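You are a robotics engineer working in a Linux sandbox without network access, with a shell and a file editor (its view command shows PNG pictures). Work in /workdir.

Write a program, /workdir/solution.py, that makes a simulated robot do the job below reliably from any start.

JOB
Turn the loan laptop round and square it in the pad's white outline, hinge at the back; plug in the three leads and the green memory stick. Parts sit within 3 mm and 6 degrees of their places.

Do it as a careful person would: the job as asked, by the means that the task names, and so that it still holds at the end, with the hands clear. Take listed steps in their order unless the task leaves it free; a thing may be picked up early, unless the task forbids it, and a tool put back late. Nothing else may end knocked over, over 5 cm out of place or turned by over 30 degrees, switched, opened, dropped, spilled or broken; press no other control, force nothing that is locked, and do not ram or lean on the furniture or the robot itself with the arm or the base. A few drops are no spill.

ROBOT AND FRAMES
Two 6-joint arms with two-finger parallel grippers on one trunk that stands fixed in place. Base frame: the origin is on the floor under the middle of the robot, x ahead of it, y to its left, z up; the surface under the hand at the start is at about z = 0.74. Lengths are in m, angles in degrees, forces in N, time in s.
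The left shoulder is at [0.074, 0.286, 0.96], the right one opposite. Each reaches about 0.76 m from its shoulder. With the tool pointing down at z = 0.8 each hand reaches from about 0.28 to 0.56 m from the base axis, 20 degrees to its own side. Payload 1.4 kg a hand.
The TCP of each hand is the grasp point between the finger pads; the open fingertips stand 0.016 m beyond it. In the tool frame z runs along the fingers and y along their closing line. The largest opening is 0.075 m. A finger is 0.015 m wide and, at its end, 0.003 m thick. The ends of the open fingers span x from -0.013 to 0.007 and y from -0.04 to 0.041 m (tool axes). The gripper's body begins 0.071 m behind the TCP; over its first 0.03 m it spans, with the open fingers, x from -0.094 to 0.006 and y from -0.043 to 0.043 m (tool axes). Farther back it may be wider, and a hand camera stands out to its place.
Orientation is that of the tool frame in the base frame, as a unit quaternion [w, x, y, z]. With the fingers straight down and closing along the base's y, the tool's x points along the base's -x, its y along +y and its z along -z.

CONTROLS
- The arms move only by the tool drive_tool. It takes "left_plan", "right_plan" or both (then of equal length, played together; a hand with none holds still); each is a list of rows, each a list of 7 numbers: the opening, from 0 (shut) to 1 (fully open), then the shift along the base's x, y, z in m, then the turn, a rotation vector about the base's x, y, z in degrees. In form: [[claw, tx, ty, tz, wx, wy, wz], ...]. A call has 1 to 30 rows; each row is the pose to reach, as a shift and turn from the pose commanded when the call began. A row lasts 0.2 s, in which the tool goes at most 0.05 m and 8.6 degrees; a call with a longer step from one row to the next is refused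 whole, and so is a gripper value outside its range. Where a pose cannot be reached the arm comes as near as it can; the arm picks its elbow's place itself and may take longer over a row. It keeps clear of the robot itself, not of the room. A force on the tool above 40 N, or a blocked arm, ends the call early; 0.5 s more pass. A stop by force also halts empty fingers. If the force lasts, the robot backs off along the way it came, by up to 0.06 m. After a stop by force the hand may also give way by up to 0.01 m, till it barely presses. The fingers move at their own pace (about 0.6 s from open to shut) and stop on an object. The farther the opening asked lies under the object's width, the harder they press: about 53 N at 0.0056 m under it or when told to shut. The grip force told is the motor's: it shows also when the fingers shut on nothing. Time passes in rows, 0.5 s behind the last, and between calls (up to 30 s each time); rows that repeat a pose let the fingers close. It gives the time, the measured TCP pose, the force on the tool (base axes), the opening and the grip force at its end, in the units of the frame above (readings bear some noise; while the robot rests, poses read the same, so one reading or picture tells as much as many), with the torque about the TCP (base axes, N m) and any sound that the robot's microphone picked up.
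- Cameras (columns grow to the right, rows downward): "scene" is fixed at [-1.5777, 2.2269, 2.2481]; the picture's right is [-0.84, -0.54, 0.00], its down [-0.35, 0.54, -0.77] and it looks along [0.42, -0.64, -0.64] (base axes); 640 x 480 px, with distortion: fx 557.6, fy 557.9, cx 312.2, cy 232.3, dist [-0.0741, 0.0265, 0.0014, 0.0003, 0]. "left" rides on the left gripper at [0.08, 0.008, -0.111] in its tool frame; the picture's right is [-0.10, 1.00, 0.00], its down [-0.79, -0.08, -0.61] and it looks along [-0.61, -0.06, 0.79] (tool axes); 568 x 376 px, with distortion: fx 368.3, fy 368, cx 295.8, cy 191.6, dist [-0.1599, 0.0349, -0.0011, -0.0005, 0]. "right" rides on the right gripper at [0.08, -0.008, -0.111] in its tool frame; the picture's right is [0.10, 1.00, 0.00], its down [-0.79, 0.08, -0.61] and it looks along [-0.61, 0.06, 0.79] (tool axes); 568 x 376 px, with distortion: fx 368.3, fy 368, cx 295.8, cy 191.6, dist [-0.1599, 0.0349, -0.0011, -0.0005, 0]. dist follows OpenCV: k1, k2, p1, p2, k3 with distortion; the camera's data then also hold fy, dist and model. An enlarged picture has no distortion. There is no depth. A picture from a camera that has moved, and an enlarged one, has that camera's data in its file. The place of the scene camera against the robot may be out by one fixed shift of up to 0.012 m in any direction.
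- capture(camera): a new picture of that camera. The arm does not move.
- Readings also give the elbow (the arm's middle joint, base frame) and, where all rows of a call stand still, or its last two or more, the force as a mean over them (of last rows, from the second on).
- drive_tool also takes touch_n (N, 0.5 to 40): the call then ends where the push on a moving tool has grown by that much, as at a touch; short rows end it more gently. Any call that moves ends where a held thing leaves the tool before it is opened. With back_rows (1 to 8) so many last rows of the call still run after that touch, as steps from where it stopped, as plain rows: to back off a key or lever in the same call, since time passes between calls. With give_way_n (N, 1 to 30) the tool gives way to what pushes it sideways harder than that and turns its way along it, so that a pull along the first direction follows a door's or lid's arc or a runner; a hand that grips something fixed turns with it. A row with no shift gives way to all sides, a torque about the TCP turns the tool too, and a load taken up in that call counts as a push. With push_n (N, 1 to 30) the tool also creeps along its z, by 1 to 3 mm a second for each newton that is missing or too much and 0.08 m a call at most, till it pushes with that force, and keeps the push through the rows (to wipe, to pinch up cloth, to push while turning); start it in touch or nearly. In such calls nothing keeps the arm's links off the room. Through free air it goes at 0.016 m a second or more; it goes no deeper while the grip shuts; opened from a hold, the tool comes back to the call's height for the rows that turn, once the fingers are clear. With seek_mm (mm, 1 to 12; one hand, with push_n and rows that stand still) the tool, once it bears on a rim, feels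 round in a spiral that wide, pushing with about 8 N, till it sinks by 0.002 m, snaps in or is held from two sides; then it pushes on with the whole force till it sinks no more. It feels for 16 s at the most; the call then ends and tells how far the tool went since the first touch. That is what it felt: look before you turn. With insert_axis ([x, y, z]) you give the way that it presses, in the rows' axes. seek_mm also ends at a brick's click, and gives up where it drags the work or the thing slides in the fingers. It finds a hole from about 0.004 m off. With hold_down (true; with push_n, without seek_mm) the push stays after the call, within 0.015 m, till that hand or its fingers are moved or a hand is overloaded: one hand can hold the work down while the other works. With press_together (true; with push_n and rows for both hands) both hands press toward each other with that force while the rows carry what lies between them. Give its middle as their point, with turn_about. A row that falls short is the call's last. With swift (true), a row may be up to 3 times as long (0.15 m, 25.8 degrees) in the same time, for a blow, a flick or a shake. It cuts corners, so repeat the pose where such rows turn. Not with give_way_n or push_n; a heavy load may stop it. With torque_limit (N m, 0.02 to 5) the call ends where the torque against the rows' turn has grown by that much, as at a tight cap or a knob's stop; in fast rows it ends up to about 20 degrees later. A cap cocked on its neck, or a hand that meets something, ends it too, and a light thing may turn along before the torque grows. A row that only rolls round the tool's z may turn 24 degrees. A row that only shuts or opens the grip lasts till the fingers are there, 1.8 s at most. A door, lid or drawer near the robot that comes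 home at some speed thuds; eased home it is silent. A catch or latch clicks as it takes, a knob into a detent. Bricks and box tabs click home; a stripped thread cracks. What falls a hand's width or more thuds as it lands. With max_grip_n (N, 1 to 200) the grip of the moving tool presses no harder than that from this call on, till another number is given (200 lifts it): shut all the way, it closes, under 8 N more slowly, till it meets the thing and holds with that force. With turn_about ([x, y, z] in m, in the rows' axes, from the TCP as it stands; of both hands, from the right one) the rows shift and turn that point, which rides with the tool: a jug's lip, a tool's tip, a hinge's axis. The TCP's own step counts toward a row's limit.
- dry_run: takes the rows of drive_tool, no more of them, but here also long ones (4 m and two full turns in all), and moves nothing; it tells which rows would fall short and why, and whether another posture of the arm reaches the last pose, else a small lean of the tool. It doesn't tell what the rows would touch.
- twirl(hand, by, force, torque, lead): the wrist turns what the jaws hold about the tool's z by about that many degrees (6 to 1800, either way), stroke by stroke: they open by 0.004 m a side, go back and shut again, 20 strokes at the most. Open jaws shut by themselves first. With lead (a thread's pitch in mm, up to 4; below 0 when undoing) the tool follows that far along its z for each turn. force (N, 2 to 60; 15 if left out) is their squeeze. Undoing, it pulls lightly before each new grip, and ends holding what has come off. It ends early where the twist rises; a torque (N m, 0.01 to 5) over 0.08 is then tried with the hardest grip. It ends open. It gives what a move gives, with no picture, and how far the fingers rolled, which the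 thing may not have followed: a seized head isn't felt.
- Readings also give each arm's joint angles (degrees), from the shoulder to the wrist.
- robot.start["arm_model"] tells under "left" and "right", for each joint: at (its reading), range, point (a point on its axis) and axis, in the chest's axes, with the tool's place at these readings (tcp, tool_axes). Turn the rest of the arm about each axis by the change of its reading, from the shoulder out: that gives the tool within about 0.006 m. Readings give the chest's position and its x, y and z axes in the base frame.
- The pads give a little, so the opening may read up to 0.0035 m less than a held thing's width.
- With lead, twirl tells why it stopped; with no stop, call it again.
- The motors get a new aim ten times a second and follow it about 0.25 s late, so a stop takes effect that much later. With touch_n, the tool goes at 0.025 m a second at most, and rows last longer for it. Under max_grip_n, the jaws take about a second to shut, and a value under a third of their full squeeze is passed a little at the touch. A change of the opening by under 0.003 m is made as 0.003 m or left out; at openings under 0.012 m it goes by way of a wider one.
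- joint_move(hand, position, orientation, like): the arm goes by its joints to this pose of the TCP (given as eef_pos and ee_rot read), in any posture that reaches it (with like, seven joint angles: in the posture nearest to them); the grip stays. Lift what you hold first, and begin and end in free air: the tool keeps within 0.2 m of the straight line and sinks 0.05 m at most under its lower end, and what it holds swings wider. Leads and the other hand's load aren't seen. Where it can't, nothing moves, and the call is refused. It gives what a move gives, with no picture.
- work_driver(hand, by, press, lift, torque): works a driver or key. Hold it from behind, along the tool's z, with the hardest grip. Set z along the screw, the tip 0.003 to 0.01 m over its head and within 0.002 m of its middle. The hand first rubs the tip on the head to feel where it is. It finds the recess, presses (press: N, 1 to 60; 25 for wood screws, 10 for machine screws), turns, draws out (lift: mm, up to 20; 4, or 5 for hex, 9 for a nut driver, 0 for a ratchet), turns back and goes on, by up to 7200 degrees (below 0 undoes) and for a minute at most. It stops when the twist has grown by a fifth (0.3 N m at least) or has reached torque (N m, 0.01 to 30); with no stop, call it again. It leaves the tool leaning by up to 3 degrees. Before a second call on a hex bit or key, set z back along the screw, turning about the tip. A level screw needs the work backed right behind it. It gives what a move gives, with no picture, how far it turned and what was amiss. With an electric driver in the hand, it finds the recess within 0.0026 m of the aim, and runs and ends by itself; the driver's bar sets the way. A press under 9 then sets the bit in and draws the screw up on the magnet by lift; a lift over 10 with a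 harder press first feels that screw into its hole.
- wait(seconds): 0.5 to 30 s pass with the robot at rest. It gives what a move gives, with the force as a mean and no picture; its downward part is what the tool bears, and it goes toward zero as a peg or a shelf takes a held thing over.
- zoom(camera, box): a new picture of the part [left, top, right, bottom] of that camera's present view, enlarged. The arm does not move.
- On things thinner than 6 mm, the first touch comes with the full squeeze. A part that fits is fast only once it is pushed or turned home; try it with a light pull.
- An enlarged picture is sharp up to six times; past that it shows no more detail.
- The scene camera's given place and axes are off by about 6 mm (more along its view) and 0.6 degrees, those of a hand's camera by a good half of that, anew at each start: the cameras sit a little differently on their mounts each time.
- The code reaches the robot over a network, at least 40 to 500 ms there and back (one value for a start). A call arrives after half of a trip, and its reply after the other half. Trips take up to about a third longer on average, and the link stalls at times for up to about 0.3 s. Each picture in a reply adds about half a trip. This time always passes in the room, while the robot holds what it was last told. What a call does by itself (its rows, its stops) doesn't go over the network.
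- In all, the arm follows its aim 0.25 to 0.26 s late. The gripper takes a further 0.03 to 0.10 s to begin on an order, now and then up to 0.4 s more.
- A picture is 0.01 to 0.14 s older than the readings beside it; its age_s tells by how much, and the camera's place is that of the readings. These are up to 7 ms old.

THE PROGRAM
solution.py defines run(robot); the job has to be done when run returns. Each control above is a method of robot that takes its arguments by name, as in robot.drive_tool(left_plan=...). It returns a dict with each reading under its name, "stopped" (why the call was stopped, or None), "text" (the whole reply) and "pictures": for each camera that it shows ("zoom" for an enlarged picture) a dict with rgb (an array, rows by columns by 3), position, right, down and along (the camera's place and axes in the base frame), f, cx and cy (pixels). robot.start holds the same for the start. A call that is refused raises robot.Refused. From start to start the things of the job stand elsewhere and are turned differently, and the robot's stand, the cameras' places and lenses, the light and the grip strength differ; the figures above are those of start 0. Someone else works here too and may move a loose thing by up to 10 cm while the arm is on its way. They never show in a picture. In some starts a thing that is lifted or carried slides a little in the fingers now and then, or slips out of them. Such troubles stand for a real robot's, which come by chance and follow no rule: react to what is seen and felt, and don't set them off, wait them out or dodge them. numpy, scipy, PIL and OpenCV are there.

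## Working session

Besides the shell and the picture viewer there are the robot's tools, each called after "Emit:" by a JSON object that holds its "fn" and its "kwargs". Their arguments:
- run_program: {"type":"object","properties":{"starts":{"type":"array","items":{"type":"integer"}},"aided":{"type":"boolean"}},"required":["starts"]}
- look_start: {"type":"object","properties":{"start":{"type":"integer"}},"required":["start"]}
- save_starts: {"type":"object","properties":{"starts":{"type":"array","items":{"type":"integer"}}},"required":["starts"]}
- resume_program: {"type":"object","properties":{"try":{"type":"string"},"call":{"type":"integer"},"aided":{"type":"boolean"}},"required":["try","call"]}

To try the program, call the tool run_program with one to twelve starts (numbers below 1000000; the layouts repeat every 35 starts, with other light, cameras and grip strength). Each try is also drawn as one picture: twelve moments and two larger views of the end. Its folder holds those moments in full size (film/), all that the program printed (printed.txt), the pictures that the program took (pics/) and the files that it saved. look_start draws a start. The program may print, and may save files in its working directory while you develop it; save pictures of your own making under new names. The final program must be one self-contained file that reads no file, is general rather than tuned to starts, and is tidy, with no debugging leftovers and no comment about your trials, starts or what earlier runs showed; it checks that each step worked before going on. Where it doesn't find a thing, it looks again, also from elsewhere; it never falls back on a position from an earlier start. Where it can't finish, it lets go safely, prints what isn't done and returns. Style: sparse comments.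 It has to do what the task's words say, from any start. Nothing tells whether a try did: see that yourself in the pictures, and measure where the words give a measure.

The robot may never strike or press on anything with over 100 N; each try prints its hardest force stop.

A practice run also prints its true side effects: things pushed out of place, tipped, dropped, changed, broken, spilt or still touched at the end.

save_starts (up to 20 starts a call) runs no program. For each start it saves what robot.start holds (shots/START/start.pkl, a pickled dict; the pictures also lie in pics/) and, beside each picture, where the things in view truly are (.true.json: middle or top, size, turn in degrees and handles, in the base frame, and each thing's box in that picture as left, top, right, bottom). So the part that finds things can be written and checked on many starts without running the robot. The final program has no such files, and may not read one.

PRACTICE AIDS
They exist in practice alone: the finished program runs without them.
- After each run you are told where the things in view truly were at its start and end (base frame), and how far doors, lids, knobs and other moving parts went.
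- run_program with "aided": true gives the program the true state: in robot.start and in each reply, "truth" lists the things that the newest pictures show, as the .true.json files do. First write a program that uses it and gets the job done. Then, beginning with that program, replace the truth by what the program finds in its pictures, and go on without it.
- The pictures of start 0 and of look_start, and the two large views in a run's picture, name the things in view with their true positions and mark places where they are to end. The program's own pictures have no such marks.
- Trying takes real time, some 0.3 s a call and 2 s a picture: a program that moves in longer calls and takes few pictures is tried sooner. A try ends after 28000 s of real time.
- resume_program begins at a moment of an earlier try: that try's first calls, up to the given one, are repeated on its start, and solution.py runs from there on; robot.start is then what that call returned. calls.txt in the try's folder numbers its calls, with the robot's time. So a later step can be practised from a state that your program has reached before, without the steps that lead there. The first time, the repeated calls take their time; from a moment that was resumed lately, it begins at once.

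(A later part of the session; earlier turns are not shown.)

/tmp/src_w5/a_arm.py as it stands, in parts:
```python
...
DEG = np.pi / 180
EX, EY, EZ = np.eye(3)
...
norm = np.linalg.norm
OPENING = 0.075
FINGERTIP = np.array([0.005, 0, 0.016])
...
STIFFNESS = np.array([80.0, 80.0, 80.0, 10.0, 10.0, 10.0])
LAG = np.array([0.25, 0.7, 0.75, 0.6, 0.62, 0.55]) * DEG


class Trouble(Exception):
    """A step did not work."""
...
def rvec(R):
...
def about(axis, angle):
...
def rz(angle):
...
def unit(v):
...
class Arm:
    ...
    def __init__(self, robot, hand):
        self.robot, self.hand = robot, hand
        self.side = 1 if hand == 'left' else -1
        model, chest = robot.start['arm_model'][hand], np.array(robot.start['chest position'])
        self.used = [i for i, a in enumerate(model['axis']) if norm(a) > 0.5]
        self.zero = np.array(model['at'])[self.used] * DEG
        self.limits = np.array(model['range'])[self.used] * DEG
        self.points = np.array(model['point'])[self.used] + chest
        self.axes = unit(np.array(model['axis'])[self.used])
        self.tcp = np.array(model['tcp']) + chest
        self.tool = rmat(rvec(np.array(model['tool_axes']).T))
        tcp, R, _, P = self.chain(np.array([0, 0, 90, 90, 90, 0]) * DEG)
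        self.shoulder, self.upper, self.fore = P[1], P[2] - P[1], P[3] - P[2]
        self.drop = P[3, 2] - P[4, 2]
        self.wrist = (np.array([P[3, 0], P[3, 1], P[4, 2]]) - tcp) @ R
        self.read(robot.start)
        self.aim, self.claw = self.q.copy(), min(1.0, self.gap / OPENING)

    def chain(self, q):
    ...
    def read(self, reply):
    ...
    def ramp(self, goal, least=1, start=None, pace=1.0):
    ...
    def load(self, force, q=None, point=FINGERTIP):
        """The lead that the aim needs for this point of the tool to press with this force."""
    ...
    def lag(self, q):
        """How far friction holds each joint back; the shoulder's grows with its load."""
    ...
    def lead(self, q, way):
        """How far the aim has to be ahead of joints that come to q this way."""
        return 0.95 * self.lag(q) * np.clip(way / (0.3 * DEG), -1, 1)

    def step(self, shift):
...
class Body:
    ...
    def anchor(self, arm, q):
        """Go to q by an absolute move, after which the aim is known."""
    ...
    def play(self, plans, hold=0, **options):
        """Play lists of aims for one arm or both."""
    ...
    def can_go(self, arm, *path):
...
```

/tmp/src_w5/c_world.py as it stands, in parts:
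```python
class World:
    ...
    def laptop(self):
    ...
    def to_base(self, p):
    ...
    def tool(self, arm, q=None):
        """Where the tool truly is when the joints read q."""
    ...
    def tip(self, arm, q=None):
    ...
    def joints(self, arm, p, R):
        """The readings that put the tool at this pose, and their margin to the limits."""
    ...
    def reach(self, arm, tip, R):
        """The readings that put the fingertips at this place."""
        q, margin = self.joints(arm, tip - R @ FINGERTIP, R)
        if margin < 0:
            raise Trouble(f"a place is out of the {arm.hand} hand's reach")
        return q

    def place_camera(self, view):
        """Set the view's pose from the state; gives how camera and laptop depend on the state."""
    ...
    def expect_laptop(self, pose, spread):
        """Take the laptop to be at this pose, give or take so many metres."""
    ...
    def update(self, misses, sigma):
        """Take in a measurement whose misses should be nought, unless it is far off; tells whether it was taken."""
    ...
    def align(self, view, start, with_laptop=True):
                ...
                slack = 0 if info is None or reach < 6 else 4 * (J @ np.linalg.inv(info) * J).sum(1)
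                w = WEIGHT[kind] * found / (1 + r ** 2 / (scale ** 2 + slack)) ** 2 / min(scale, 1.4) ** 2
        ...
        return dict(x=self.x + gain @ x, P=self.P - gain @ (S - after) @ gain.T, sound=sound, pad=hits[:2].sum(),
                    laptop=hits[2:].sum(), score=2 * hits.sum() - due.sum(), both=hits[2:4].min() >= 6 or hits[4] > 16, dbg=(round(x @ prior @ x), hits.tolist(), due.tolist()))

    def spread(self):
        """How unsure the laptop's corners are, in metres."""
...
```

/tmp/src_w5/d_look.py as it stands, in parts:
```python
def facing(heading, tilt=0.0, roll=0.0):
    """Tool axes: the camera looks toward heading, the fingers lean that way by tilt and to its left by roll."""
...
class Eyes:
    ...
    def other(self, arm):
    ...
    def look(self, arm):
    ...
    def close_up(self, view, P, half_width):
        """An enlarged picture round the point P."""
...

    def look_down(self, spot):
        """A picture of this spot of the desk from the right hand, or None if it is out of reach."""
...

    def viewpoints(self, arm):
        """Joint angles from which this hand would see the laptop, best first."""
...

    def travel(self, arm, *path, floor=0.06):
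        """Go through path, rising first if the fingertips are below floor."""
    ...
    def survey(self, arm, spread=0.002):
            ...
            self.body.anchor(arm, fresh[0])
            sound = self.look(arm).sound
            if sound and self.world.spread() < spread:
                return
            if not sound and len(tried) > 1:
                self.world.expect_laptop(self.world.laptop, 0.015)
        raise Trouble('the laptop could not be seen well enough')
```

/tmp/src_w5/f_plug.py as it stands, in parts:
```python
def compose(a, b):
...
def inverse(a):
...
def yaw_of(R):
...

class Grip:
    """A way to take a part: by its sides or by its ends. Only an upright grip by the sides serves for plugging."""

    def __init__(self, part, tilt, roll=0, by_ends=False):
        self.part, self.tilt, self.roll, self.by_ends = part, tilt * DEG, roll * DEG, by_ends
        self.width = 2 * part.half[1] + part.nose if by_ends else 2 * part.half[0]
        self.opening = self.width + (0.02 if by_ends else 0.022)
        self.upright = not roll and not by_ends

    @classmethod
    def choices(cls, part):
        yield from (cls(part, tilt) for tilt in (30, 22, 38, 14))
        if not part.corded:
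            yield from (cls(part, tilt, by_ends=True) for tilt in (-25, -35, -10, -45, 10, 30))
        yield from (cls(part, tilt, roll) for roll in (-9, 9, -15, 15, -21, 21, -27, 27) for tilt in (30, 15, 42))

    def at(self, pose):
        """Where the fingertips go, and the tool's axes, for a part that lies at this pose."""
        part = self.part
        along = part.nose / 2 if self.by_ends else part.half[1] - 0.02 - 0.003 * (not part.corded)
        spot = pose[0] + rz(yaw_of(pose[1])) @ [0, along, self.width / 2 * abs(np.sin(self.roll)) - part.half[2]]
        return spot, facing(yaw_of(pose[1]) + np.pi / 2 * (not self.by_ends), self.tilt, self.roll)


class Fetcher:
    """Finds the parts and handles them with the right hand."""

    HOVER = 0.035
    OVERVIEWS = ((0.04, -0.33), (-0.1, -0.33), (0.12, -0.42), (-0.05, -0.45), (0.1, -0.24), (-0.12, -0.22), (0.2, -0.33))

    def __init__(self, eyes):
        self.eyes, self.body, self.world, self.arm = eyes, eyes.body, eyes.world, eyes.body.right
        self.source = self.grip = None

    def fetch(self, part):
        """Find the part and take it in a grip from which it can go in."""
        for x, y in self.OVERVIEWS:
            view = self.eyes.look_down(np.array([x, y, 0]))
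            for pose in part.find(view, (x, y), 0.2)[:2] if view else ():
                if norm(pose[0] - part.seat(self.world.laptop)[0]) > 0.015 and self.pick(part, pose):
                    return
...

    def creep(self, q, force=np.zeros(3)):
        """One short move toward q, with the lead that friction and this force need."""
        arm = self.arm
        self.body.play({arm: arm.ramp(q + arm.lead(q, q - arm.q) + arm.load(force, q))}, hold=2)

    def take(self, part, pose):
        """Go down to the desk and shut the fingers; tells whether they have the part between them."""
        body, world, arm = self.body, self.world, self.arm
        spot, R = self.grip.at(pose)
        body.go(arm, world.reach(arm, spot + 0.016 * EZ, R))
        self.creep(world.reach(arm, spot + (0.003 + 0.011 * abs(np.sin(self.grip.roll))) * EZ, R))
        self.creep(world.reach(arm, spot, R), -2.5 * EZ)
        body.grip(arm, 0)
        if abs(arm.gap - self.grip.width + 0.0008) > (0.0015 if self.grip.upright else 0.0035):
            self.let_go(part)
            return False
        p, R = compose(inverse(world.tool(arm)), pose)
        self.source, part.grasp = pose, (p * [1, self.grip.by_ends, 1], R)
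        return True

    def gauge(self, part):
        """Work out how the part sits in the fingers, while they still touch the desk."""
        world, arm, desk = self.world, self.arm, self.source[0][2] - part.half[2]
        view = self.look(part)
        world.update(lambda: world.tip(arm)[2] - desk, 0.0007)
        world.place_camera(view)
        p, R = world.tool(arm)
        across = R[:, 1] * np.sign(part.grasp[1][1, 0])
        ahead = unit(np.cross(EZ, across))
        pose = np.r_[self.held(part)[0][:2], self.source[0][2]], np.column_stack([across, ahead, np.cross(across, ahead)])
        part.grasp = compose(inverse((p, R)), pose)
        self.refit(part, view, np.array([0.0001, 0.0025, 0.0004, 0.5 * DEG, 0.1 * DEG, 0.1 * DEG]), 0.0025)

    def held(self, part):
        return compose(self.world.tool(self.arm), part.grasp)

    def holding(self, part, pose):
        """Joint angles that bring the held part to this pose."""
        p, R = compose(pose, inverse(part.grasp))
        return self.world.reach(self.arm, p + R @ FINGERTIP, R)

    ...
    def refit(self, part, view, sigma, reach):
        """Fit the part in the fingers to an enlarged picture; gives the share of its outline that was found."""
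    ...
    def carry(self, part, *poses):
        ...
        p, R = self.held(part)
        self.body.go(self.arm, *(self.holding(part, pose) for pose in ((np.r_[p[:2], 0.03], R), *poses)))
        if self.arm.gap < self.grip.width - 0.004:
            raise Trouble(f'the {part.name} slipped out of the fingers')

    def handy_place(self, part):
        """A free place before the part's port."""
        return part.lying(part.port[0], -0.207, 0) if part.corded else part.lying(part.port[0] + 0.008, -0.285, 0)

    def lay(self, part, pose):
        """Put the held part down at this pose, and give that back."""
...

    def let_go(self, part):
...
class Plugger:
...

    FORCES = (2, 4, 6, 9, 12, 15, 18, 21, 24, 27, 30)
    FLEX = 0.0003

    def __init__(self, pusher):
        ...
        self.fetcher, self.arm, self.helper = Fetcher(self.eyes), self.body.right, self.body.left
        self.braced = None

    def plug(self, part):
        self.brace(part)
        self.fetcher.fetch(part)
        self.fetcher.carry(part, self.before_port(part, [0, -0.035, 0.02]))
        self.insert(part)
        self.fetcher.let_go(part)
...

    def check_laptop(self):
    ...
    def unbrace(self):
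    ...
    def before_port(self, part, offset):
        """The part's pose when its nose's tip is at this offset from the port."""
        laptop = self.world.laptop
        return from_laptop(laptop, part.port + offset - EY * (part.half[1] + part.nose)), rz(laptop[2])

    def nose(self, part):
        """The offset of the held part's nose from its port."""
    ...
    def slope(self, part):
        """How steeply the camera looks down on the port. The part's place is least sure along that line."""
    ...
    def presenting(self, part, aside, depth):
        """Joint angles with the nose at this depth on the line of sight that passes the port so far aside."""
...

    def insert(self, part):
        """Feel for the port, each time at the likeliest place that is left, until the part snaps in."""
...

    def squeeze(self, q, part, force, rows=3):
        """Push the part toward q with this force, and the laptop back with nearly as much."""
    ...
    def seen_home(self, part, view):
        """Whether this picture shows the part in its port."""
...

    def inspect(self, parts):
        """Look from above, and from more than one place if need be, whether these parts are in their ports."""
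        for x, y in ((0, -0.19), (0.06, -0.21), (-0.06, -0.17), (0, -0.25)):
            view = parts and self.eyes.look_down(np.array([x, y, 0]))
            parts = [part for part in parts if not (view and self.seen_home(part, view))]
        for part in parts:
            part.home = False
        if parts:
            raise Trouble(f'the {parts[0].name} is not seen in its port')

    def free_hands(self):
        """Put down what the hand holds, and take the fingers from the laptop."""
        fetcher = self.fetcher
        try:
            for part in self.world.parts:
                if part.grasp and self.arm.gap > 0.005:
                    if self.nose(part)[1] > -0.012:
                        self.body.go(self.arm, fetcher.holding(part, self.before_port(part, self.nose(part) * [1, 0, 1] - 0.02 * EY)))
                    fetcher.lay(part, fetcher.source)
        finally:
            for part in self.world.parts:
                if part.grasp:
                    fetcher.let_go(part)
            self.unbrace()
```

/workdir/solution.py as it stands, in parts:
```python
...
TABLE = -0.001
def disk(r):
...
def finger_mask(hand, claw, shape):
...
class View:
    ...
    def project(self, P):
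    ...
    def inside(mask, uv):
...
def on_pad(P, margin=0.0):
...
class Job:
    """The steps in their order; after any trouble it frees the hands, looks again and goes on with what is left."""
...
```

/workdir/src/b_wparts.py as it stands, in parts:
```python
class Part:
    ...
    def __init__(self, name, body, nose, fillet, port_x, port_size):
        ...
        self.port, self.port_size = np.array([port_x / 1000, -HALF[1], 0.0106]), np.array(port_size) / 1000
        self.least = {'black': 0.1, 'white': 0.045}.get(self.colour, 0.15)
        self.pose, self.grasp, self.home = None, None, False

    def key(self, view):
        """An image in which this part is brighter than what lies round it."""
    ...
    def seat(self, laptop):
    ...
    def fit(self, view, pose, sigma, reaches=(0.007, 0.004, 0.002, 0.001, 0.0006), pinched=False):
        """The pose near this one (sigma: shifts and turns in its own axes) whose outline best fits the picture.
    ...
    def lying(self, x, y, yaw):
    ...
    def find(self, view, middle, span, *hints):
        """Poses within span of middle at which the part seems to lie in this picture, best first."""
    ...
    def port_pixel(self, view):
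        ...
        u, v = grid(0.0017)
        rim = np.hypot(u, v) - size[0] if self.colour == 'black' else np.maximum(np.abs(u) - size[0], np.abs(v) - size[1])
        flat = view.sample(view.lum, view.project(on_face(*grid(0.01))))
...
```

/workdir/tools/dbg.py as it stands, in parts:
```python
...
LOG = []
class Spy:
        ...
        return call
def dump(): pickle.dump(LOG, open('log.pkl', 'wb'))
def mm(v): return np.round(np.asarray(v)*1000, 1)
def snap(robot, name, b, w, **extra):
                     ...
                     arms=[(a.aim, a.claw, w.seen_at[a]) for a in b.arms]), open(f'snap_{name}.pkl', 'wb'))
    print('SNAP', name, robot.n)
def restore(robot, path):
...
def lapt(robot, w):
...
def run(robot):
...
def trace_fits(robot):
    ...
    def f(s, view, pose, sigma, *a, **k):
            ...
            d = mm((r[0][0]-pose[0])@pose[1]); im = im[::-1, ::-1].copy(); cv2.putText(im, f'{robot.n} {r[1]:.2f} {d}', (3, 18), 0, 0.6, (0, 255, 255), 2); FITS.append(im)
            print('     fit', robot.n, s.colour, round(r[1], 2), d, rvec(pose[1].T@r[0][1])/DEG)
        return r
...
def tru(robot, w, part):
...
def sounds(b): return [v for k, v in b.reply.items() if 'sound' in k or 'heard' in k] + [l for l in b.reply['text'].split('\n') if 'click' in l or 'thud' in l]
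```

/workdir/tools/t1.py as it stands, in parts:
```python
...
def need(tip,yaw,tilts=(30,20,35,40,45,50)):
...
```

```bash
cd /workdir && python3 - <<'E'
def sub(path, *pairs):
    s=open(path).read()
    for a,b in pairs:
        assert s.count(a)==1,(path,a,s.count(a))
        s=s.replace(a,b)
    open(path,'w').write(s)
def between(path,a,b,new):
    s=open(path).read(); i=s.index(a); j=s.index(b,i) if b else len(s); open(path,'w').write(s[:i]+new+s[j:])
open('tools/ed.py','w').write('''def sub(path, *pairs):
    s=open(path).read()
    for a,b in pairs:
        assert s.count(a)==1,(path,a,s.count(a))
        s=s.replace(a,b)
    open(path,'w').write(s)
def between(path,a,b,new):
    s=open(path).read(); i=s.index(a); j=s.index(b,i) if b else len(s); open(path,'w').write(s[:i]+new+s[j:])
''')
sub('src/a_arm.py',
("LAG = np.array([0.25, 0.7, 0.75, 0.6, 0.62, 0.55]) * DEG\n","LAG = np.array([0.3, 0.7, 0.75, 0.6, 0.6, 0.55]) * DEG\nSLACK = np.array([0.15, 0.17, 0.22, 0.3, 0.3, 0.3]) * DEG\n"),
("        self.aim, self.claw = self.q.copy(), min(1.0, self.gap / OPENING)\n","        self.aim, self.claw, self.extra = self.q.copy(), min(1.0, self.gap / OPENING), np.zeros((2, 6))\n"),
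("""        return 0.95 * self.lag(q) * np.clip(way / (0.3 * DEG), -1, 1)
""","""        return (0.92 * self.lag(q) + np.where(way > 0, *self.extra)) * np.clip(way / SLACK, -1, 1)

    def learn(self, q, way):
        \"\"\"Adapt the lead to how far the joints stopped short of q.\"\"\"
        short = np.clip(way / SLACK, -1, 1) * np.clip(q - self.q, -0.6 * DEG, 0.6 * DEG)
        self.extra = np.clip(self.extra + 0.6 * short * [way > 0, way < 0], -0.6 * LAG, DEG)
"""))
sub('src/c_world.py',
("""        if margin < 0:
            raise Trouble(f"a place is out of the {arm.hand} hand's reach")
        return q
""","""        if margin < -3 * DEG:
            raise Trouble(f"a place is out of the {arm.hand} hand's reach")
        return np.clip(q, arm.limits[:, 0] + DEG, arm.limits[:, 1] - DEG)
"""),
(", dbg=(round(x @ prior @ x), hits.tolist(), due.tolist()))",")"))
between('src/d_look.py',"    def look_down(","    def viewpoints(",'''    def look_over(self, P, worth):
        """Look with the right hand from where it sees most of these points; gives the view and which it shows well."""
        body, world, arm = self.body, self.world, self.body.right
        plan, rated = copy.copy(self.last[arm]), []
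        clear = cv2.erode(1 - finger_mask(arm.hand, 0, plan.free.shape).astype(np.uint8), disk(45), borderValue=0) > 0
        shown = lambda view: view.inside(clear, view.project(P)) & (norm(P - view.p, axis=1) < 1.4 * view.p[2])
        middle = worth ** 4 @ P / (worth ** 4).sum()
        for dx, dy, tilt, turn in itertools.product(np.arange(-0.15, 0.1, 0.06), np.arange(-0.12, 0.13, 0.06),
                                                    (-28, -12, 4), (-0.5, 0, 0.5)):
            p = np.r_[middle[:2] + [dx, dy], 0.16]
            way = world.to_base(p) - arm.points[0]
            R = facing(np.arctan2(way[1], way[0]) + turn, tilt * DEG)
            q, margin = world.joints(arm, p, R)
            if margin > 8 * DEG and world.to_base(p)[0] > 0.22 and p[0] < 0.15 and p[1] < -0.1:
                plan.p, plan.R = p + R @ plan.mount, R @ plan.mount_axes
                rated.append((worth @ shown(plan) / worth.sum() - 0.02 * norm(q - arm.q), q))
        for _, q in sorted(rated, key=lambda item: -item[0])[:30]:
            if body.can_go(arm, q):
                self.travel(arm, q)
                body.grip(arm, 0, hold=1)
                body.anchor(arm, q)
                view = self.look(arm)
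                return view, shown(view)
        raise Trouble('the right hand found no place to look from')

''')
sub('src/d_look.py',
("""            sound = self.look(arm).sound
            if sound and self.world.spread() < spread:
                return
            if not sound and len(tried) > 1:
""","""            if self.look(arm).sound:
                if self.world.spread() < spread:
                    return
                spread *= 1.5
            elif len(tried) > 1:
"""))
sub('src/b_wparts.py',
("        self.pose, self.grasp, self.home = None, None, False\n","        self.pose, self.grasp, self.home = None, None, False\n        self.whereabouts = self.port * [1.5, 1, 0] - 0.15 * EY\n"),
("rim = np.hypot(u, v) - size[0] if self.colour == 'black' else","rim = np.hypot(u, v) - size[0] if self.round else"),
("        self.least = {","        self.round = port_size[0] == port_size[1]\n        self.least = {"))
between('src/f_plug.py',"class Grip:","    def creep(",'''class Grip:
    """A way to take a part: by its sides, or by its ends if it only has to be shifted."""

    def __init__(self, part, tilt, roll=0, by_ends=False):
        self.part, self.tilt, self.roll, self.by_ends = part, tilt * DEG, roll * DEG, by_ends
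        self.width = 2 * part.half[1] + part.nose if by_ends else 2 * part.half[0]
        self.opening = self.width + (0.02 if by_ends else 0.022)
        self.drawback = (8 + 0.05 * abs(tilt + 25) if by_ends else 0.15 * abs(tilt - 30) + 0.7 * abs(roll)) * DEG

    @classmethod
    def choices(cls, part):
        yield from (cls(part, tilt, roll) for tilt in (14, 22, 30, 38) for roll in range(-28, 29, 7))
        if not part.corded:
            yield from (cls(part, tilt, by_ends=True) for tilt in (-45, -35, -25, -10, 10, 30))

    def at(self, pose):
        """Where the fingertips go, and the tool's axes, for a part that lies at this pose."""
        part = self.part
        along = part.nose / 2 if self.by_ends else part.half[1] - 0.02 - 0.003 * (not part.corded)
        spot = pose[0] + rz(yaw_of(pose[1])) @ [0, along, self.width / 2 * abs(np.sin(self.roll)) - part.half[2]]
        return spot, facing(yaw_of(pose[1]) + np.pi / 2 * (not self.by_ends), self.tilt, self.roll)

    def at_port(self, world, arm):
        """The turn about its own axis (only a round plug may have one) at which the part goes in, and the ease of it."""
        rated = []
        for twist in np.arange(0, 21 if self.part.round else 1, 4) * DEG:
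            R = about(EY, -twist) @ facing(np.pi / 2, self.tilt)
            margin = world.joints(arm, self.part.port - [0, 0.02, 0.005] - R @ FINGERTIP, R)[1]
            rated.append((min(margin, 32 * DEG) - twist, twist))
        return max(rated)[::-1]


class Fetcher:
    """Finds the parts and handles them with the right hand."""

    HOVER = 0.035
    DESK = np.array([[x, y, 0] for x in np.arange(-0.27, 0.28, 0.02) for y in np.arange(-0.47, -0.18, 0.02)])

    def __init__(self, eyes):
        self.eyes, self.body, self.world, self.arm = eyes, eyes.body, eyes.world, eyes.body.right
        self.source = self.grip = None

    def fetch(self, part):
        """Search the desk beside the ports, the likeliest place first, and take the part."""
        odds = (1 + (norm(self.DESK - part.whereabouts, axis=1) / 0.07) ** 2) ** -2
        for _ in range(8):
            view, shown = self.eyes.look_over(self.DESK, odds)
            odds = odds * (1 - 0.85 * shown)
            for pose in part.find(view, self.DESK.mean(0), 0.26)[:3]:
                loose = norm(pose[0] - part.seat(self.world.laptop)[0]) > 0.008
                if loose and norm(self.DESK - pose[0], axis=1).min() < 0.025 and self.pick(part, pose):
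                    return
        raise Trouble(f'the {part.name} could not be found and picked up')

    def pick(self, part, pose):
        """Take the part from about this pose, shifting it first if it lies awkwardly; tells whether the hand has it."""
        for _ in range(4):
            pose = self.hover(part, pose)
            if pose is None:
                break
            part.whereabouts = pose[0]
            if self.take(part, pose):
                if not self.grip.by_ends:
                    self.gauge(part)
                    return True
                pose = self.lay(part, part.lying(part.port[0] + 0.008, -0.285, 0))
        return False

    def choose_grip(self, part, pose):
        """The handiest grip that the arm can reach, or None."""
        world, arm, rated = self.world, self.arm, []
        for grip in Grip.choices(part):
            spot, R = grip.at(pose)
            path, margins = zip(*(world.joints(arm, spot + shift - R @ FINGERTIP, R)
                                  for shift in ([0, 0, self.HOVER], [-0.01, 0, -0.008])))
            later = 32 * DEG if grip.by_ends else grip.at_port(world, arm)[1]
            if min(margins) > 3 * DEG:
                rated.append((min(*margins, 25 * DEG) + 0.6 * later - grip.drawback, grip, path))
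        rated.sort(key=lambda item: -item[0])
        return next((grip for _, grip, path in rated if self.body.can_go(arm, *path)), None)

    def hover(self, part, pose):
        """Bring the open hand over the part; gives its pose as seen from there, or None."""
        arm = self.arm
        for _ in range(4):
            self.grip = self.choose_grip(part, pose)
            if self.grip is None:
                break
            spot, R = self.grip.at(pose)
            arm.claw = self.grip.opening / OPENING
            self.eyes.travel(arm, self.world.reach(arm, spot + self.HOVER * EZ, R), floor=0.045)
            view = self.eyes.look(arm)
            found = part.find(view, pose[0], 0.12, pose)
            if not found:
                break
            before, pose = pose, min(found, key=lambda other: norm(other[0] - pose[0]))
            if norm(pose[0] - before[0]) < 0.012 and norm(rvec(pose[1] @ before[1].T)) < 10 * DEG:
                return part.fit(self.eyes.close_up(view, pose[0], 0.04), pose, part.LYING, (0.002, 0.001, 0.0006))[0]
        return None

''')
between('src/f_plug.py',"    def creep(","    def held(",'''    def creep(self, q, force=np.zeros(3)):
        """One short move toward q, with the lead that friction and this force need."""
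        arm, way = self.arm, q - self.arm.q
        self.body.play({arm: arm.ramp(q + arm.lead(q, way) + arm.load(force, q))}, hold=2)
        if not force.any():
            arm.learn(q, way)

    def take(self, part, pose):
        """Go down to the desk and shut the fingers; tells whether they have the part between them."""
        body, world, arm = self.body, self.world, self.arm
        spot, R = self.grip.at(pose)
        arm.extra[:] = 0
        body.go(arm, world.reach(arm, spot + 0.018 * EZ, R))
        for height in (0.01, 0.003):
            self.creep(world.reach(arm, spot + (height + 0.011 * abs(np.sin(self.grip.roll))) * EZ, R))
        self.creep(world.reach(arm, spot, R), -2.5 * EZ)
        body.grip(arm, 0)
        if abs(arm.gap - self.grip.width + 0.0008) > (0.0035 if self.grip.by_ends else 0.0015):
            self.let_go(part)
            return False
        p, R = compose(inverse(world.tool(arm)), pose)
        self.source, part.grasp = pose, (p * [1, self.grip.by_ends, 1], R)
        return True

    def gauge(self, part):
        """Work out how the part sits in the fingers, while they and it still touch the desk."""
        world, arm, desk = self.world, self.arm, 0 if on_pad(self.source[0]) else TABLE
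        view, cant = self.look(part), abs(world.tool(arm)[1][2, 1])
        world.update(lambda: world.tip(arm)[2] - desk - cant * (arm.gap / 2 + 0.003), 0.0007 + 0.002 * cant)
        world.place_camera(view)
        p, R = world.tool(arm)
        across = R[:, 1] * np.sign(part.grasp[1][1, 0])
        ahead = unit(np.cross(EZ, across))
        axes = np.column_stack([across, ahead, np.cross(across, ahead)])
        height = desk + part.fillet + np.abs(axes[2]) @ (part.half - part.fillet)
        part.grasp = compose(inverse((p, R)), (np.r_[self.held(part)[0][:2], height], axes))
        self.refit(part, view, np.array([0.0001, 0.0025, 0.0004 + 0.002 * cant, 0.5 * DEG, 0.1 * DEG, 0.1 * DEG]), 0.0025)
        self.source = part.pose

''')
between('src/f_plug.py',"    def handy_place(","    def lay(","")
sub('src/f_plug.py',
("""        self.body.go(self.arm, *(self.holding(part, pose) for pose in ((np.r_[p[:2], 0.03], R), *poses)))
        if self.arm.gap < self.grip.width - 0.004:
""","""        self.body.go(self.arm, *(self.holding(part, pose) for pose in ((np.r_[p[:2], 0.03], R), *poses)))
        self.check_hold(part)

    def check_hold(self, part):
        if self.arm.gap < self.grip.width - 0.004:
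"""),
("    FORCES = (2, 4, 6, 9, 12, 15, 18, 21, 24, 27, 30)\n","    FORCES = (4, 6, 9, 12, 15, 18, 21, 24, 27)\n"),
("        self.braced = None\n\n    def plug","        self.braced, self.twist = None, 0.0\n\n    def plug"),
("        self.fetcher.fetch(part)\n","        self.fetcher.fetch(part)\n        self.twist = self.fetcher.grip.at_port(self.world, self.arm)[0]\n"),
("EY * (part.half[1] + part.nose)), rz(laptop[2])\n","EY * (part.half[1] + part.nose)), rz(laptop[2]) @ about(EY, -self.twist)\n"))
between('src/f_plug.py',"    def insert(","    def squeeze(",'''    def bearing(self, part):
        """How far aside of the port the nose's line of sight passes."""
        x, y, z = self.nose(part)
        return np.array([x, z - self.slope(part) * min(y, 0.002)])

    def insert(self, part):
        """Feel for the port, each time at the likeliest place that is left, until the part snaps in."""
        grid = np.stack(np.meshgrid(*[np.linspace(-0.005, 0.005, 41)] * 2), -1)
        odds = (1 + (norm(grid, axis=-1) / 0.0012) ** 2) ** -2
        for attempt in range(10):
            aside = grid.reshape(-1, 2)[cv2.GaussianBlur(odds, (0, 0), 3).argmax()]
            self.line_up(part, aside)
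            tried = self.press(part, aside, thorough=attempt % 4 == 3)
            if self.body.snapped:
                return
            odds *= 1 - 0.85 * np.exp(-0.5 * (norm(grid - tried, axis=-1) / 0.001) ** 2)
            self.draw_back(part)
        raise Trouble(f'the {part.name} would not go in')

    def draw_back(self, part):
        offset = self.nose(part) * [1, 0, 1] - 0.015 * EY
        self.body.go(self.arm, self.fetcher.holding(part, self.before_port(part, offset)))

    def line_up(self, part, aside):
        """Look at the port, then bring the nose up to it."""
        fetcher = self.fetcher
        self.arm.extra *= 0.5
        self.body.go(self.arm, fetcher.holding(part, self.before_port(part, [0, -0.028, 0.003])))
        fetcher.look(part)
        fetcher.check_hold(part)
        self.check_laptop()
        for depth in (-0.022, -0.017, -0.013, -0.01, -0.007):
            fetcher.creep(self.presenting(part, aside, depth))
        fetcher.look(part)
        self.body.snapped = False
        for step in range(12):
            depth, astray = self.nose(part)[1], norm(self.bearing(part) - aside) > 0.0012 and step < 5
            if depth > 0.0005:
                break
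            fetcher.creep(self.presenting(part, aside, depth + (0.0007 if astray and depth > -0.006 else 0.0025)))

    def press(self, part, aside, thorough):
        """Push harder and harder until the part snaps in or proves to bear on the rim; gives where it first bore."""
        ahead = lambda: self.presenting(part, aside, self.nose(part)[1] + 0.001)
        for _ in range(5):
            q, way = ahead(), ahead() - self.arm.q
            self.squeeze(q, part, 2)
            if norm(self.bearing(part) - aside) < 0.001 or self.nose(part)[1] > 0.005:
                break
            self.arm.learn(q, way)
        tried, start = self.bearing(part), self.nose(part)[1]
        for force in self.FORCES:
            self.squeeze(ahead(), part, force)
            depth = self.nose(part)[1] - self.FLEX * force
            stuck = force >= 12 and depth < min(start + 0.0005, 0.0045) and not thorough
            if self.body.snapped or stuck or norm(self.bearing(part) - aside) > 0.0045:
                break
        self.squeeze(self.arm.q, part, 0, rows=5)
        self.world.expect_laptop(self.world.laptop, 0.001)
        return tried

''')
between('src/f_plug.py',"    def inspect(",None,'''    def inspect(self, parts):
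        """Look from above whether these parts are in their ports; one that is twice seen not to be has to go in again."""
        doubts = {part: 0 for part in parts}
        for _ in range(5):
            if doubts:
                seats = np.array([part.seat(self.world.laptop)[0] for part in doubts])
                view, shown = self.eyes.look_over(seats, np.ones(len(seats)))
                for part, clear in zip(list(doubts), shown):
                    doubts[part] += clear
                    if self.seen_home(part, view):
                        del doubts[part]
                    elif doubts[part] > 1:
                        part.home, part.whereabouts = False, part.port
                        raise Trouble(f'the {part.name} is not in its port')

    def free_hands(self):
        """Put down what the hand holds, and take the fingers from the laptop."""
        fetcher = self.fetcher
        try:
            for part in self.world.parts:
                if part.grasp and self.arm.gap > 0.005:
                    if self.nose(part)[1] > -0.012:
                        self.draw_back(part)
                    fetcher.lay(part, fetcher.source)
        finally:
            for part in self.world.parts:
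                if part.grasp:
                    fetcher.let_go(part)
            self.unbrace()
''')
E
cat > tools/full.py <<'E'
def go(robot, job=None):
    job = job or Job(robot); w, b, g = job.world, job.body, job.plugger; f = g.fetcher; A = b.right; trace_fits(robot)
    def wrap_(obj, name, before=None, after=None):
        fn = getattr(obj, name)
        def call(*a, **k):
            before and before(*a, **k)
            r = fn(*a, **k)
            after and after(r, *a, **k)
            return r
        setattr(obj, name, call)
    def P(*a): trace(robot.n, *a)
    def lap(): return f'lap {mm(w.laptop[:2])} {w.laptop[2]/DEG:.1f} true {lapt(robot, w)}'
    st = dict(presses=[], strokes=0, picks=0, scans=0)
    def count(k): st[k] += 1
    wrap_(job.pusher, 'stroke', None, lambda r, arm, k, l: (count('strokes'), P('stroke', arm.hand, k, mm(l), r)))
    wrap_(job.eyes, 'look', None, lambda v, arm: P('  look', arm.hand, int(v.sound), int(v.placed), len(v.ports), lap()))
    wrap_(job.eyes, 'look_over', None, lambda r, *a: (count('scans'), P('scan', mm(r[0].p), round(float(a[1] @ r[1] / a[1].sum()), 2))))
    def plug0(part): P('=====', part.name); snap(robot, f'plug_{part.colour}_{job.tries[part]}', b, w)
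    wrap_(g, 'plug', plug0)
    wrap_(f, 'hover', None, lambda r, part, pose: P('hover', mm(pose[0]), r and (mm(r[0]), round(yaw_of(r[1])/DEG)), tru(robot, w, part), f.grip and (round(f.grip.tilt/DEG), round(f.grip.roll/DEG), f.grip.by_ends)))
    wrap_(f, 'take', None, lambda r, part, pose: (count('picks'), P('take', r, A.gap, mm(w.tip(A)), 'miss', mm(w.tip(A) - f.grip.at(pose)[0]))))
    wrap_(f, 'gauge', None, lambda r, part: P('gauged', mm(part.pose[0]), tru(robot, w, part)))
    def held(v, part):
        P('   held', mm(part.pose[0]), tru(robot, w, part), 'nose', mm(g.nose(part)))
        if -0.04 < g.nose(part)[1] < -0.02 and STUDY:
            part.fit(job.eyes.close_up(v, part.pose[0], 0.028), part.pose, np.array([0.0001, 0.003, 0.003, 4 * DEG, 0.1 * DEG, 0.1 * DEG]), (0.004, 0.002, 0.001, 0.0006), True)
    wrap_(f, 'look', None, held)
    wrap_(f, 'creep', None, lambda r, q, *a: [P('     creep', mm(g.nose(p)), mm(g.bearing(p))) for p in w.parts if p.grasp])
    wrap_(g, 'line_up', None, lambda r, part, aside: P('lined', mm(aside), mm(g.nose(part)), 'twist', round(g.twist/DEG), 'q', A.q/DEG))
    wrap_(g, 'squeeze', None, lambda r, q, part, F, **k: (F and st.update(F=F), P('   F', F, mm(g.nose(part)), A.force, b.left.force, sounds(b))))
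    wrap_(g, 'press', None, lambda r, part, aside, **k: (st['presses'].append(f"{part.colour[0]}{st['F']}{'+' if b.snapped else '-'}"), P('PRESS', part.colour, 'IN' if b.snapped else 'MISS', mm(r), mm(g.nose(part)))))
    wrap_(g, 'seen_home', None, lambda r, part, v: P('seen_home', part.colour, r, tru(robot, w, part)))
    wrap_(b, 'take', None, lambda r, reply: (reply.get('heard') not in (None, 'snap') or reply.get('stopped')) and P('!!!', reply.get('heard'), reply.get('stopped')))
    wrap_(g, 'free_hands', lambda: P('TROUBLE'))
    job.run()
    print('END', lap(), [int(p.home) for p in w.parts], round(b.reply['clock']), 's', robot.n, 'calls', ' '.join(st['presses']), 'strokes', st['strokes'], 'picks', st['picks'], 'scans', st['scans'])
STUDY = True
def resumed(robot, path):
    s = pickle.load(open(path, 'rb')); robot.start = s['start']; robot.n = s['n']; robot.truth = s['truth']
    job = Job(robot); b, w = job.body, job.world; w.x[:] = s['x']; w.P[:] = s['P']; w.found = job.begun = True; b.take(s['reply'])
    for a, (aim, claw, seen) in zip(b.arms, s['arms']): a.aim, a.claw, w.seen_at[a] = aim, claw, seen
    for p, st in zip(w.parts, s['parts']): p.pose, p.grasp, p.home = st
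    w.sighted = {a for a in b.arms if a.hand in s['sighted']}
    LOG[0] = ('start', path, s['start'])
    square = job.square
    def first(within): job.square = square
    job.square = first
    return job
E
python3 - <<'E'
s=open('/workdir/tools/dbg.py').read()
s=s.replace("    print('SNAP', name, robot.n)","    trace('SNAP', name, robot.n)").replace("            print('     fit'","            trace('     fit'")
s=s.replace("def dump():","def trace(*a):\n    with open('trace.txt', 'a') as f: print(*a, file=f)\ndef dump():")
open('/workdir/tools/dbg.py','w').write(s)
E
./mk && grep -n "upright\|look_down\|handy" solution.py | head
```

```text
(no output)
```

Emit:
{"fn": "run_program", "kwargs": {"starts": [12,7,21,25], "aided": true}}

```text
start 12: the program ran to its end; ended at 738 s after 401 calls; force stops 0; side effects: none; picture: runs/026_start12/film.png
truly, at the start (base frame, m): loan laptop middle [0.531, 0.08, 0.751], turned 74.0 degrees; black power plug middle [0.674, -0.258, 0.746], turned 0.0 degrees; yellow network plug middle [0.536, -0.249, 0.746], turned -2.0 degrees; white screen plug middle [0.489, -0.281, 0.745], turned 4.0 degrees; green memory stick middle [0.396, -0.25, 0.745], turned -16.0 degrees; loan laptop lid middle [0.532, 0.08, 0.764], turned to -0.0 degrees (shut 0.0, open 110.0)
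truly, at the end (base frame, m): loan laptop middle [0.521, 0.044, 0.751], turned -90.0 degrees; black power plug middle [0.603, -0.133, 0.752], turned 3.0 degrees; yellow network plug middle [0.55, -0.131, 0.752], turned 0.0 degrees; white screen plug middle [0.498, -0.134, 0.752], turned 0.0 degrees; green memory stick middle [0.446, -0.134, 0.752], turned -1.0 degrees
truly, parts that move: loan laptop lid turns from 0 (shut) to 110 (open) degrees: -0 at the start, -0 to -0 on the way, -0 at the end
END lap [ 1.3 -0.7] -0.6 true (array([ 1., -1.]), 0.0) [1, 1, 1, 1] 738 s 401 calls b12+ y15+ w15+ g12+ strokes 15 picks 4 scans 5

start 7: the program ran to its end; ended at 601 s after 398 calls; force stops 0; side effects: none; picture: runs/026_start7/film.png
truly, at the start (base frame, m): loan laptop middle [0.482, 0.454, 0.751], turned 124.0 degrees; black power plug middle [0.624, -0.051, 0.746], turned 4.0 degrees; yellow network plug middle [0.479, -0.036, 0.746], turned -8.0 degrees; white screen plug middle [0.427, -0.076, 0.745], turned -6.0 degrees; green memory stick middle [0.385, -0.127, 0.745], turned 20.0 degrees; loan laptop lid middle [0.483, 0.455, 0.764], turned to -0.0 degrees (shut 0.0, open 110.0); white screen lead middle [0.586, -0.213, 0.743]
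truly, at the end (base frame, m): loan laptop middle [0.469, 0.245, 0.751], turned -90.0 degrees; black power plug middle [0.553, 0.068, 0.752], turned 3.0 degrees; yellow network plug middle [0.5, 0.07, 0.752], turned 0.0 degrees; white screen plug middle [0.448, 0.067, 0.752], turned 0.0 degrees; green memory stick middle [0.396, 0.066, 0.752], turned 0.0 degrees; loan laptop lid middle [0.468, 0.245, 0.764], turned to -0.0 degrees (shut 0.0, open 110.0)
truly, parts that move: loan laptop lid turns from 0 (shut) to 110 (open) degrees: -0 at the start, -0 to -0 on the way, -0 at the end
END lap [-0.2  0.8] 0.1 true (array([-1.,  0.]), 0.0) [1, 1, 1, 1] 600 s 398 calls b12+ y15+ w12+ g12+ strokes 14 picks 4 scans 6

start 21: the program ran to its end; ended at 397 s after 306 calls; force stops 0; side effects: none; picture: runs/026_start21/film.png
truly, at the start (base frame, m): loan laptop middle [0.401, 0.43, 0.751], turned -161.0 degrees; black power plug middle [0.556, -0.078, 0.746], turned 4.0 degrees; yellow network plug middle [0.43, -0.073, 0.746], turned 6.0 degrees; loan laptop lid middle [0.4, 0.431, 0.764], turned to -0.0 degrees (shut 0.0, open 110.0); white screen lead middle [0.539, -0.225, 0.743]; yellow network lead middle [0.579, -0.163, 0.743]; loan desk leaflet middle [0.781, 0.377, 0.873], turned -92.0 degrees
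truly, at the end (base frame, m): loan laptop middle [0.42, 0.244, 0.751], turned -90.0 degrees; white screen plug middle [0.398, 0.066, 0.752], turned 0.0 degrees; green memory stick middle [0.346, 0.066, 0.752], turned 0.0 degrees; loan laptop lid middle [0.419, 0.244, 0.764], turned to -0.0 degrees (shut 0.0, open 110.0)
truly, parts that move: loan laptop lid turns from 0 (shut) to 110 (open) degrees: -0 at the start, -0 to -0 on the way, -0 at the end
END lap [ 0.6 -0.5] -0.3 true (array([-0., -1.]), 0.0) [1, 1, 1, 1] 396 s 306 calls b12+ y15+ w12+ g15+ strokes 7 picks 4 scans 5

start 25: the program ran to its end; ended at 580 s after 365 calls; force stops 0; side effects: none; picture: runs/026_start25/film.png
truly, at the start (base frame, m): loan laptop middle [0.553, 0.108, 0.751], turned -174.0 degrees; black power plug middle [0.606, -0.157, 0.746], turned 0.0 degrees; yellow network plug middle [0.569, -0.157, 0.746], turned 5.0 degrees; white screen plug middle [0.501, -0.176, 0.745], turned 4.0 degrees; green memory stick middle [0.411, -0.185, 0.745], turned -16.0 degrees; loan laptop lid middle [0.553, 0.109, 0.764], turned to -0.0 degrees (shut 0.0, open 110.0); white screen lead middle [0.645, -0.319, 0.743]; yellow network lead middle [0.691, -0.265, 0.743]; black power lead middle [0.72, -0.207, 0.743]
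truly, at the end (base frame, m): loan laptop middle [0.52, 0.144, 0.751], turned -90.0 degrees; black power plug middle [0.603, -0.032, 0.752], turned 2.0 degrees; yellow network plug middle [0.551, -0.031, 0.752], turned 2.0 degrees; white screen plug middle [0.499, -0.034, 0.752], turned 0.0 degrees; green memory stick middle [0.447, -0.035, 0.752], turned 0.0 degrees; loan laptop lid middle [0.519, 0.144, 0.764], turned to -0.0 degrees (shut 0.0, open 110.0)
truly, parts that move: loan laptop lid turns from 0 (shut) to 110 (open) degrees: -0 at the start, -0 to -0 on the way, -0 at the end
END lap [-0.1 -0.5] 0.3 true (array([ 0., -1.]), 0.0) [1, 1, 1, 1] 580 s 365 calls b18+ y18- y15+ w12+ g15+ strokes 9 picks 4 scans 6
```

```bash
cd /workdir && for r in 026_start12 026_start7 026_start25 026_start21; do echo $r; ./sh $r 1 4000 " look \|fit \|creep" | grep -A24 "===== black" | grep -v "F [0-9] " | cut -c1-140 | head -16; done; ./py - <<'E'
import pickle
for r in ('026_start12','026_start7','026_start25','026_start21','025_start0'):
    log=pickle.load(open(f'/workdir/runs/{r}/log.pkl','rb')); last=None
    for n,k,rep in log:
        for t in rep.get('truth') or []:
            if t['name']=='black power plug': last=t
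    print(r,{k:v for k,v in last.items() if k not in('box','name')})
E
```

```text
026_start12
180 ===== black power lead
190 scan [ -85.1 -316.3 264.8] 0.62
194 hover [ 153.7 -302.4 5.4] ([ 153.2, -299.9, 4.2], -1) ([ 154., -303., 5.], 0.0, 90) (30, -28, False)
199 take True 0.0118 [ 154.5 -304.8 6.7] miss [1.4 0.1 5.9]
200 held [ 155.3 -300. 5.3] ([ 155., -303., 8.], 0.0, 90) nose [ 75.6 -113.3 -4.2]
201 gauged [ 156.6 -298.5 7.3] ([ 155., -303., 8.], 0.0, 90)
204 held [ 82.7 -216. 12.9] ([ 82., -220., 12.], 1.0, 90) nose [ -0. -31.2 0.5]
211 held [ 82.5 -193. 15.8] ([ 82., -196., 16.], 0.0, 90) nose [ 1.1 -6.7 5.2]
218 lined [0. 0.] [ 1.5 2.1 -0.2] twist 12 q [ 11.8 62.1 60.5 39.1 63.7 -78.7]
224 F 12 [ 0.4 17. 1.8] [ -1.2 -11.1 1. ] [-2.1 10.7 2.8] ['snap']
225 PRESS black IN [0.6 0.7] [ 1.3 11.8 0.5]
231 seen_home black True ([ 82., -178., 11.], 0.0, 90)
231 ===== yellow network lead
241 scan [-130.8 -420.8 264.8] 0.62
245 hover [ 11.8 -295.4 4.8] ([ 15.8, -293. , 4.3], -2) ([ 15.9, -295.5, 5. ], -2.0, 90) (30, 0, False)
250 take True 0.0141 [ 15.6 -298.7 -3.8] miss [-0.1 -0.6 -2.1]
026_start7
164 ===== black power lead
174 scan [ -76.5 -388.1 266.3] 0.6
178 hover [ 153.1 -296. 5.5] ([ 154.5, -291.6, 3.9], 4) ([ 154., -296., 5.], 4.0, 90) (38, -21, False)
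183 take True 0.0121 [ 154.4 -295.9 2.6] miss [-0.4 0.7 3. ]
184 held [ 153.8 -291.7 3.6] ([ 153., -295., 8.], 4.0, 91) nose [ 71.1 -105.4 -7.2]
185 gauged [ 153.7 -291.8 6.5] ([ 153., -295., 8.], 4.0, 91)
188 held [ 81.8 -215.5 9.9] ([ 81., -221., 10.], 0.0, 90) nose [ 0.6 -32.3 -1.6]
195 held [ 82.6 -192.1 11.9] ([ 81., -195., 12.], 0.0, 90) nose [ 1.3 -7.5 1.6]
202 lined [0. 0.] [-0. 2.1 -1.1] twist 16 q [ 30.6 64.6 62.6 20.5 61. -58.9]
207 F 12 [-1.1 16.9 2.5] [ -3.1 -13.8 0.6] [-0.7 8.3 4.2] ['snap']
208 PRESS black IN [-0.1 0.3] [ 1.7 11.9 1.1]
214 seen_home black True ([ 82., -176., 11.], 1.0, 90)
214 ===== yellow network lead
224 scan [ -67.6 -455.5 267.3] 0.62
228 hover [ 10.1 -281.7 4.7] ([ 9. , -280.2, 4.6], -8) ([ 8.8, -282.5, 5. ], -8.0, 90) (38, 0, False)
233 take True 0.014 [ 7.1 -286.4 -3.4] miss [-1.3 -1.3 -2.1]
026_start25
114 ===== black power lead
124 scan [-113.3 -396.2 266. ] 0.43
128 hover [ 86.9 -301.9 5.4] ([ 86.8, -299.8, 4.1], -1) ([ 86., -302., 5.], 0.0, 90) (30, -14, False)
133 take True 0.0122 [ 80.7 -306.7 -1.7] miss [-6. -1.9 -0.9]
134 held [ 79.9 -299.7 2.6] ([ 78., -302., 7.], -1.0, 90) nose [ -4.1 -113.5 -6.8]
135 gauged [ 79.2 -299.7 6.4] ([ 78., -302., 7.], -1.0, 90)
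138 held [ 80.9 -214.4 10.4] ([ 84., -217., 13.], 0.0, 90) nose [ -2. -29.9 -1.3]
145 held [ 82.8 -191.3 12.3] ([ 83., -194., 13.], 0.0, 90) nose [-0. -6.3 1.4]
148 lined [0. 0.] [-0.1 1. -0.2] twist 20 q [ 22.3 65.6 58.5 28.6 68.6 -68.1]
153 F 12 [-1.6 11.9 1.5] [ -4.8 -14.3 1.7] [-0.7 9.1 2.1] []
154 F 15 [-2.3 14.4 1.6] [ -6.1 -17.4 2.6] [-1.4 11.3 3.7] []
155 F 18 [-2.8 19.8 2.3] [ -3.6 -19.6 1.5] [-2.3 15.5 6.6] ['snap']
156 PRESS black IN [0.7 0.7] [ 0. 11.7 0.7]
162 seen_home black False ([ 83., -177., 11.], 0.0, 90)
167 scan [-111.4 -316.6 262.6] 1.0
168 seen_home black True ([ 83., -177., 11.], 0.0, 90)
026_start21
81 ===== black power lead
91 scan [ -64.4 -386.7 268.3] 0.62
95 hover [ 135.1 -323.3 5.4] ([ 134.3, -320.9, 4.3], 3) ([ 136., -323., 5.], 4.0, 90) (38, 0, False)
100 take True 0.0121 [ 135.3 -327.4 -2.3] miss [ 0.8 -1.6 -0. ]
101 held [ 135. -320.9 4.3] ([ 137., -323., 6.], 3.0, 90) nose [ 52.8 -133.5 -6.4]
102 gauged [ 135.1 -324.4 5.2] ([ 137., -323., 6.], 3.0, 90)
105 held [ 82.1 -216.2 13.6] ([ 84., -217., 12.], 0.0, 90) nose [ 2.5 -30.9 2. ]
112 held [ 81.1 -191.9 14.1] ([ 82., -192., 14.], 0.0, 90) nose [-0.1 -5.8 3.4]
121 lined [0. 0.] [ 0.8 0.6 -0.7] twist 0 q [ 33.4 63.6 60.5 31.3 59.2 -51.4]
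126 F 12 [-0.9 13.5 2.4] [ -5.7 -16.7 0.5] [0.7 9. 2.6] ['snap']
127 PRESS black IN [0.6 0.7] [0.5 8.8 1.3]
133 seen_home black True ([ 82., -178., 11.], 0.0, 90)
133 ===== yellow network lead
143 scan [-119.7 -360.2 283.8] 0.69
147 hover [ 11.9 -319.7 4.4] ([ 9.1, -316.6, 4. ], 6) ([ 10.2, -319.5, 5. ], 6.0, 90) (30, 0, False)
152 take True 0.0141 [ 10.3 -321.8 -1.3] miss [ 0.6 -0.2 0.8]
026_start12 {'centre': [0.603, -0.133, 0.752], 'size': [0.013, 0.013, 0.05], 'yaw': 3.0, 'tilt': 90, 'foot_top_z': [0.744, 0.76]}
026_start7 {'centre': [0.553, 0.068, 0.752], 'size': [0.013, 0.013, 0.05], 'yaw': 3.0, 'tilt': 89, 'foot_top_z': [0.744, 0.761]}
026_start25 {'centre': [0.603, -0.032, 0.752], 'size': [0.013, 0.013, 0.05], 'yaw': 2.0, 'tilt': 90, 'foot_top_z': [0.744, 0.76]}
026_start21 {'centre': [0.503, 0.067, 0.752], 'size': [0.013, 0.013, 0.05], 'yaw': 3.0, 'tilt': 90, 'foot_top_z': [0.745, 0.759]}
025_start0 {'centre': [0.504, -0.033, 0.752], 'size': [0.013, 0.013, 0.05], 'yaw': 3.0, 'tilt': 91, 'foot_top_z': [0.744, 0.759]}
```

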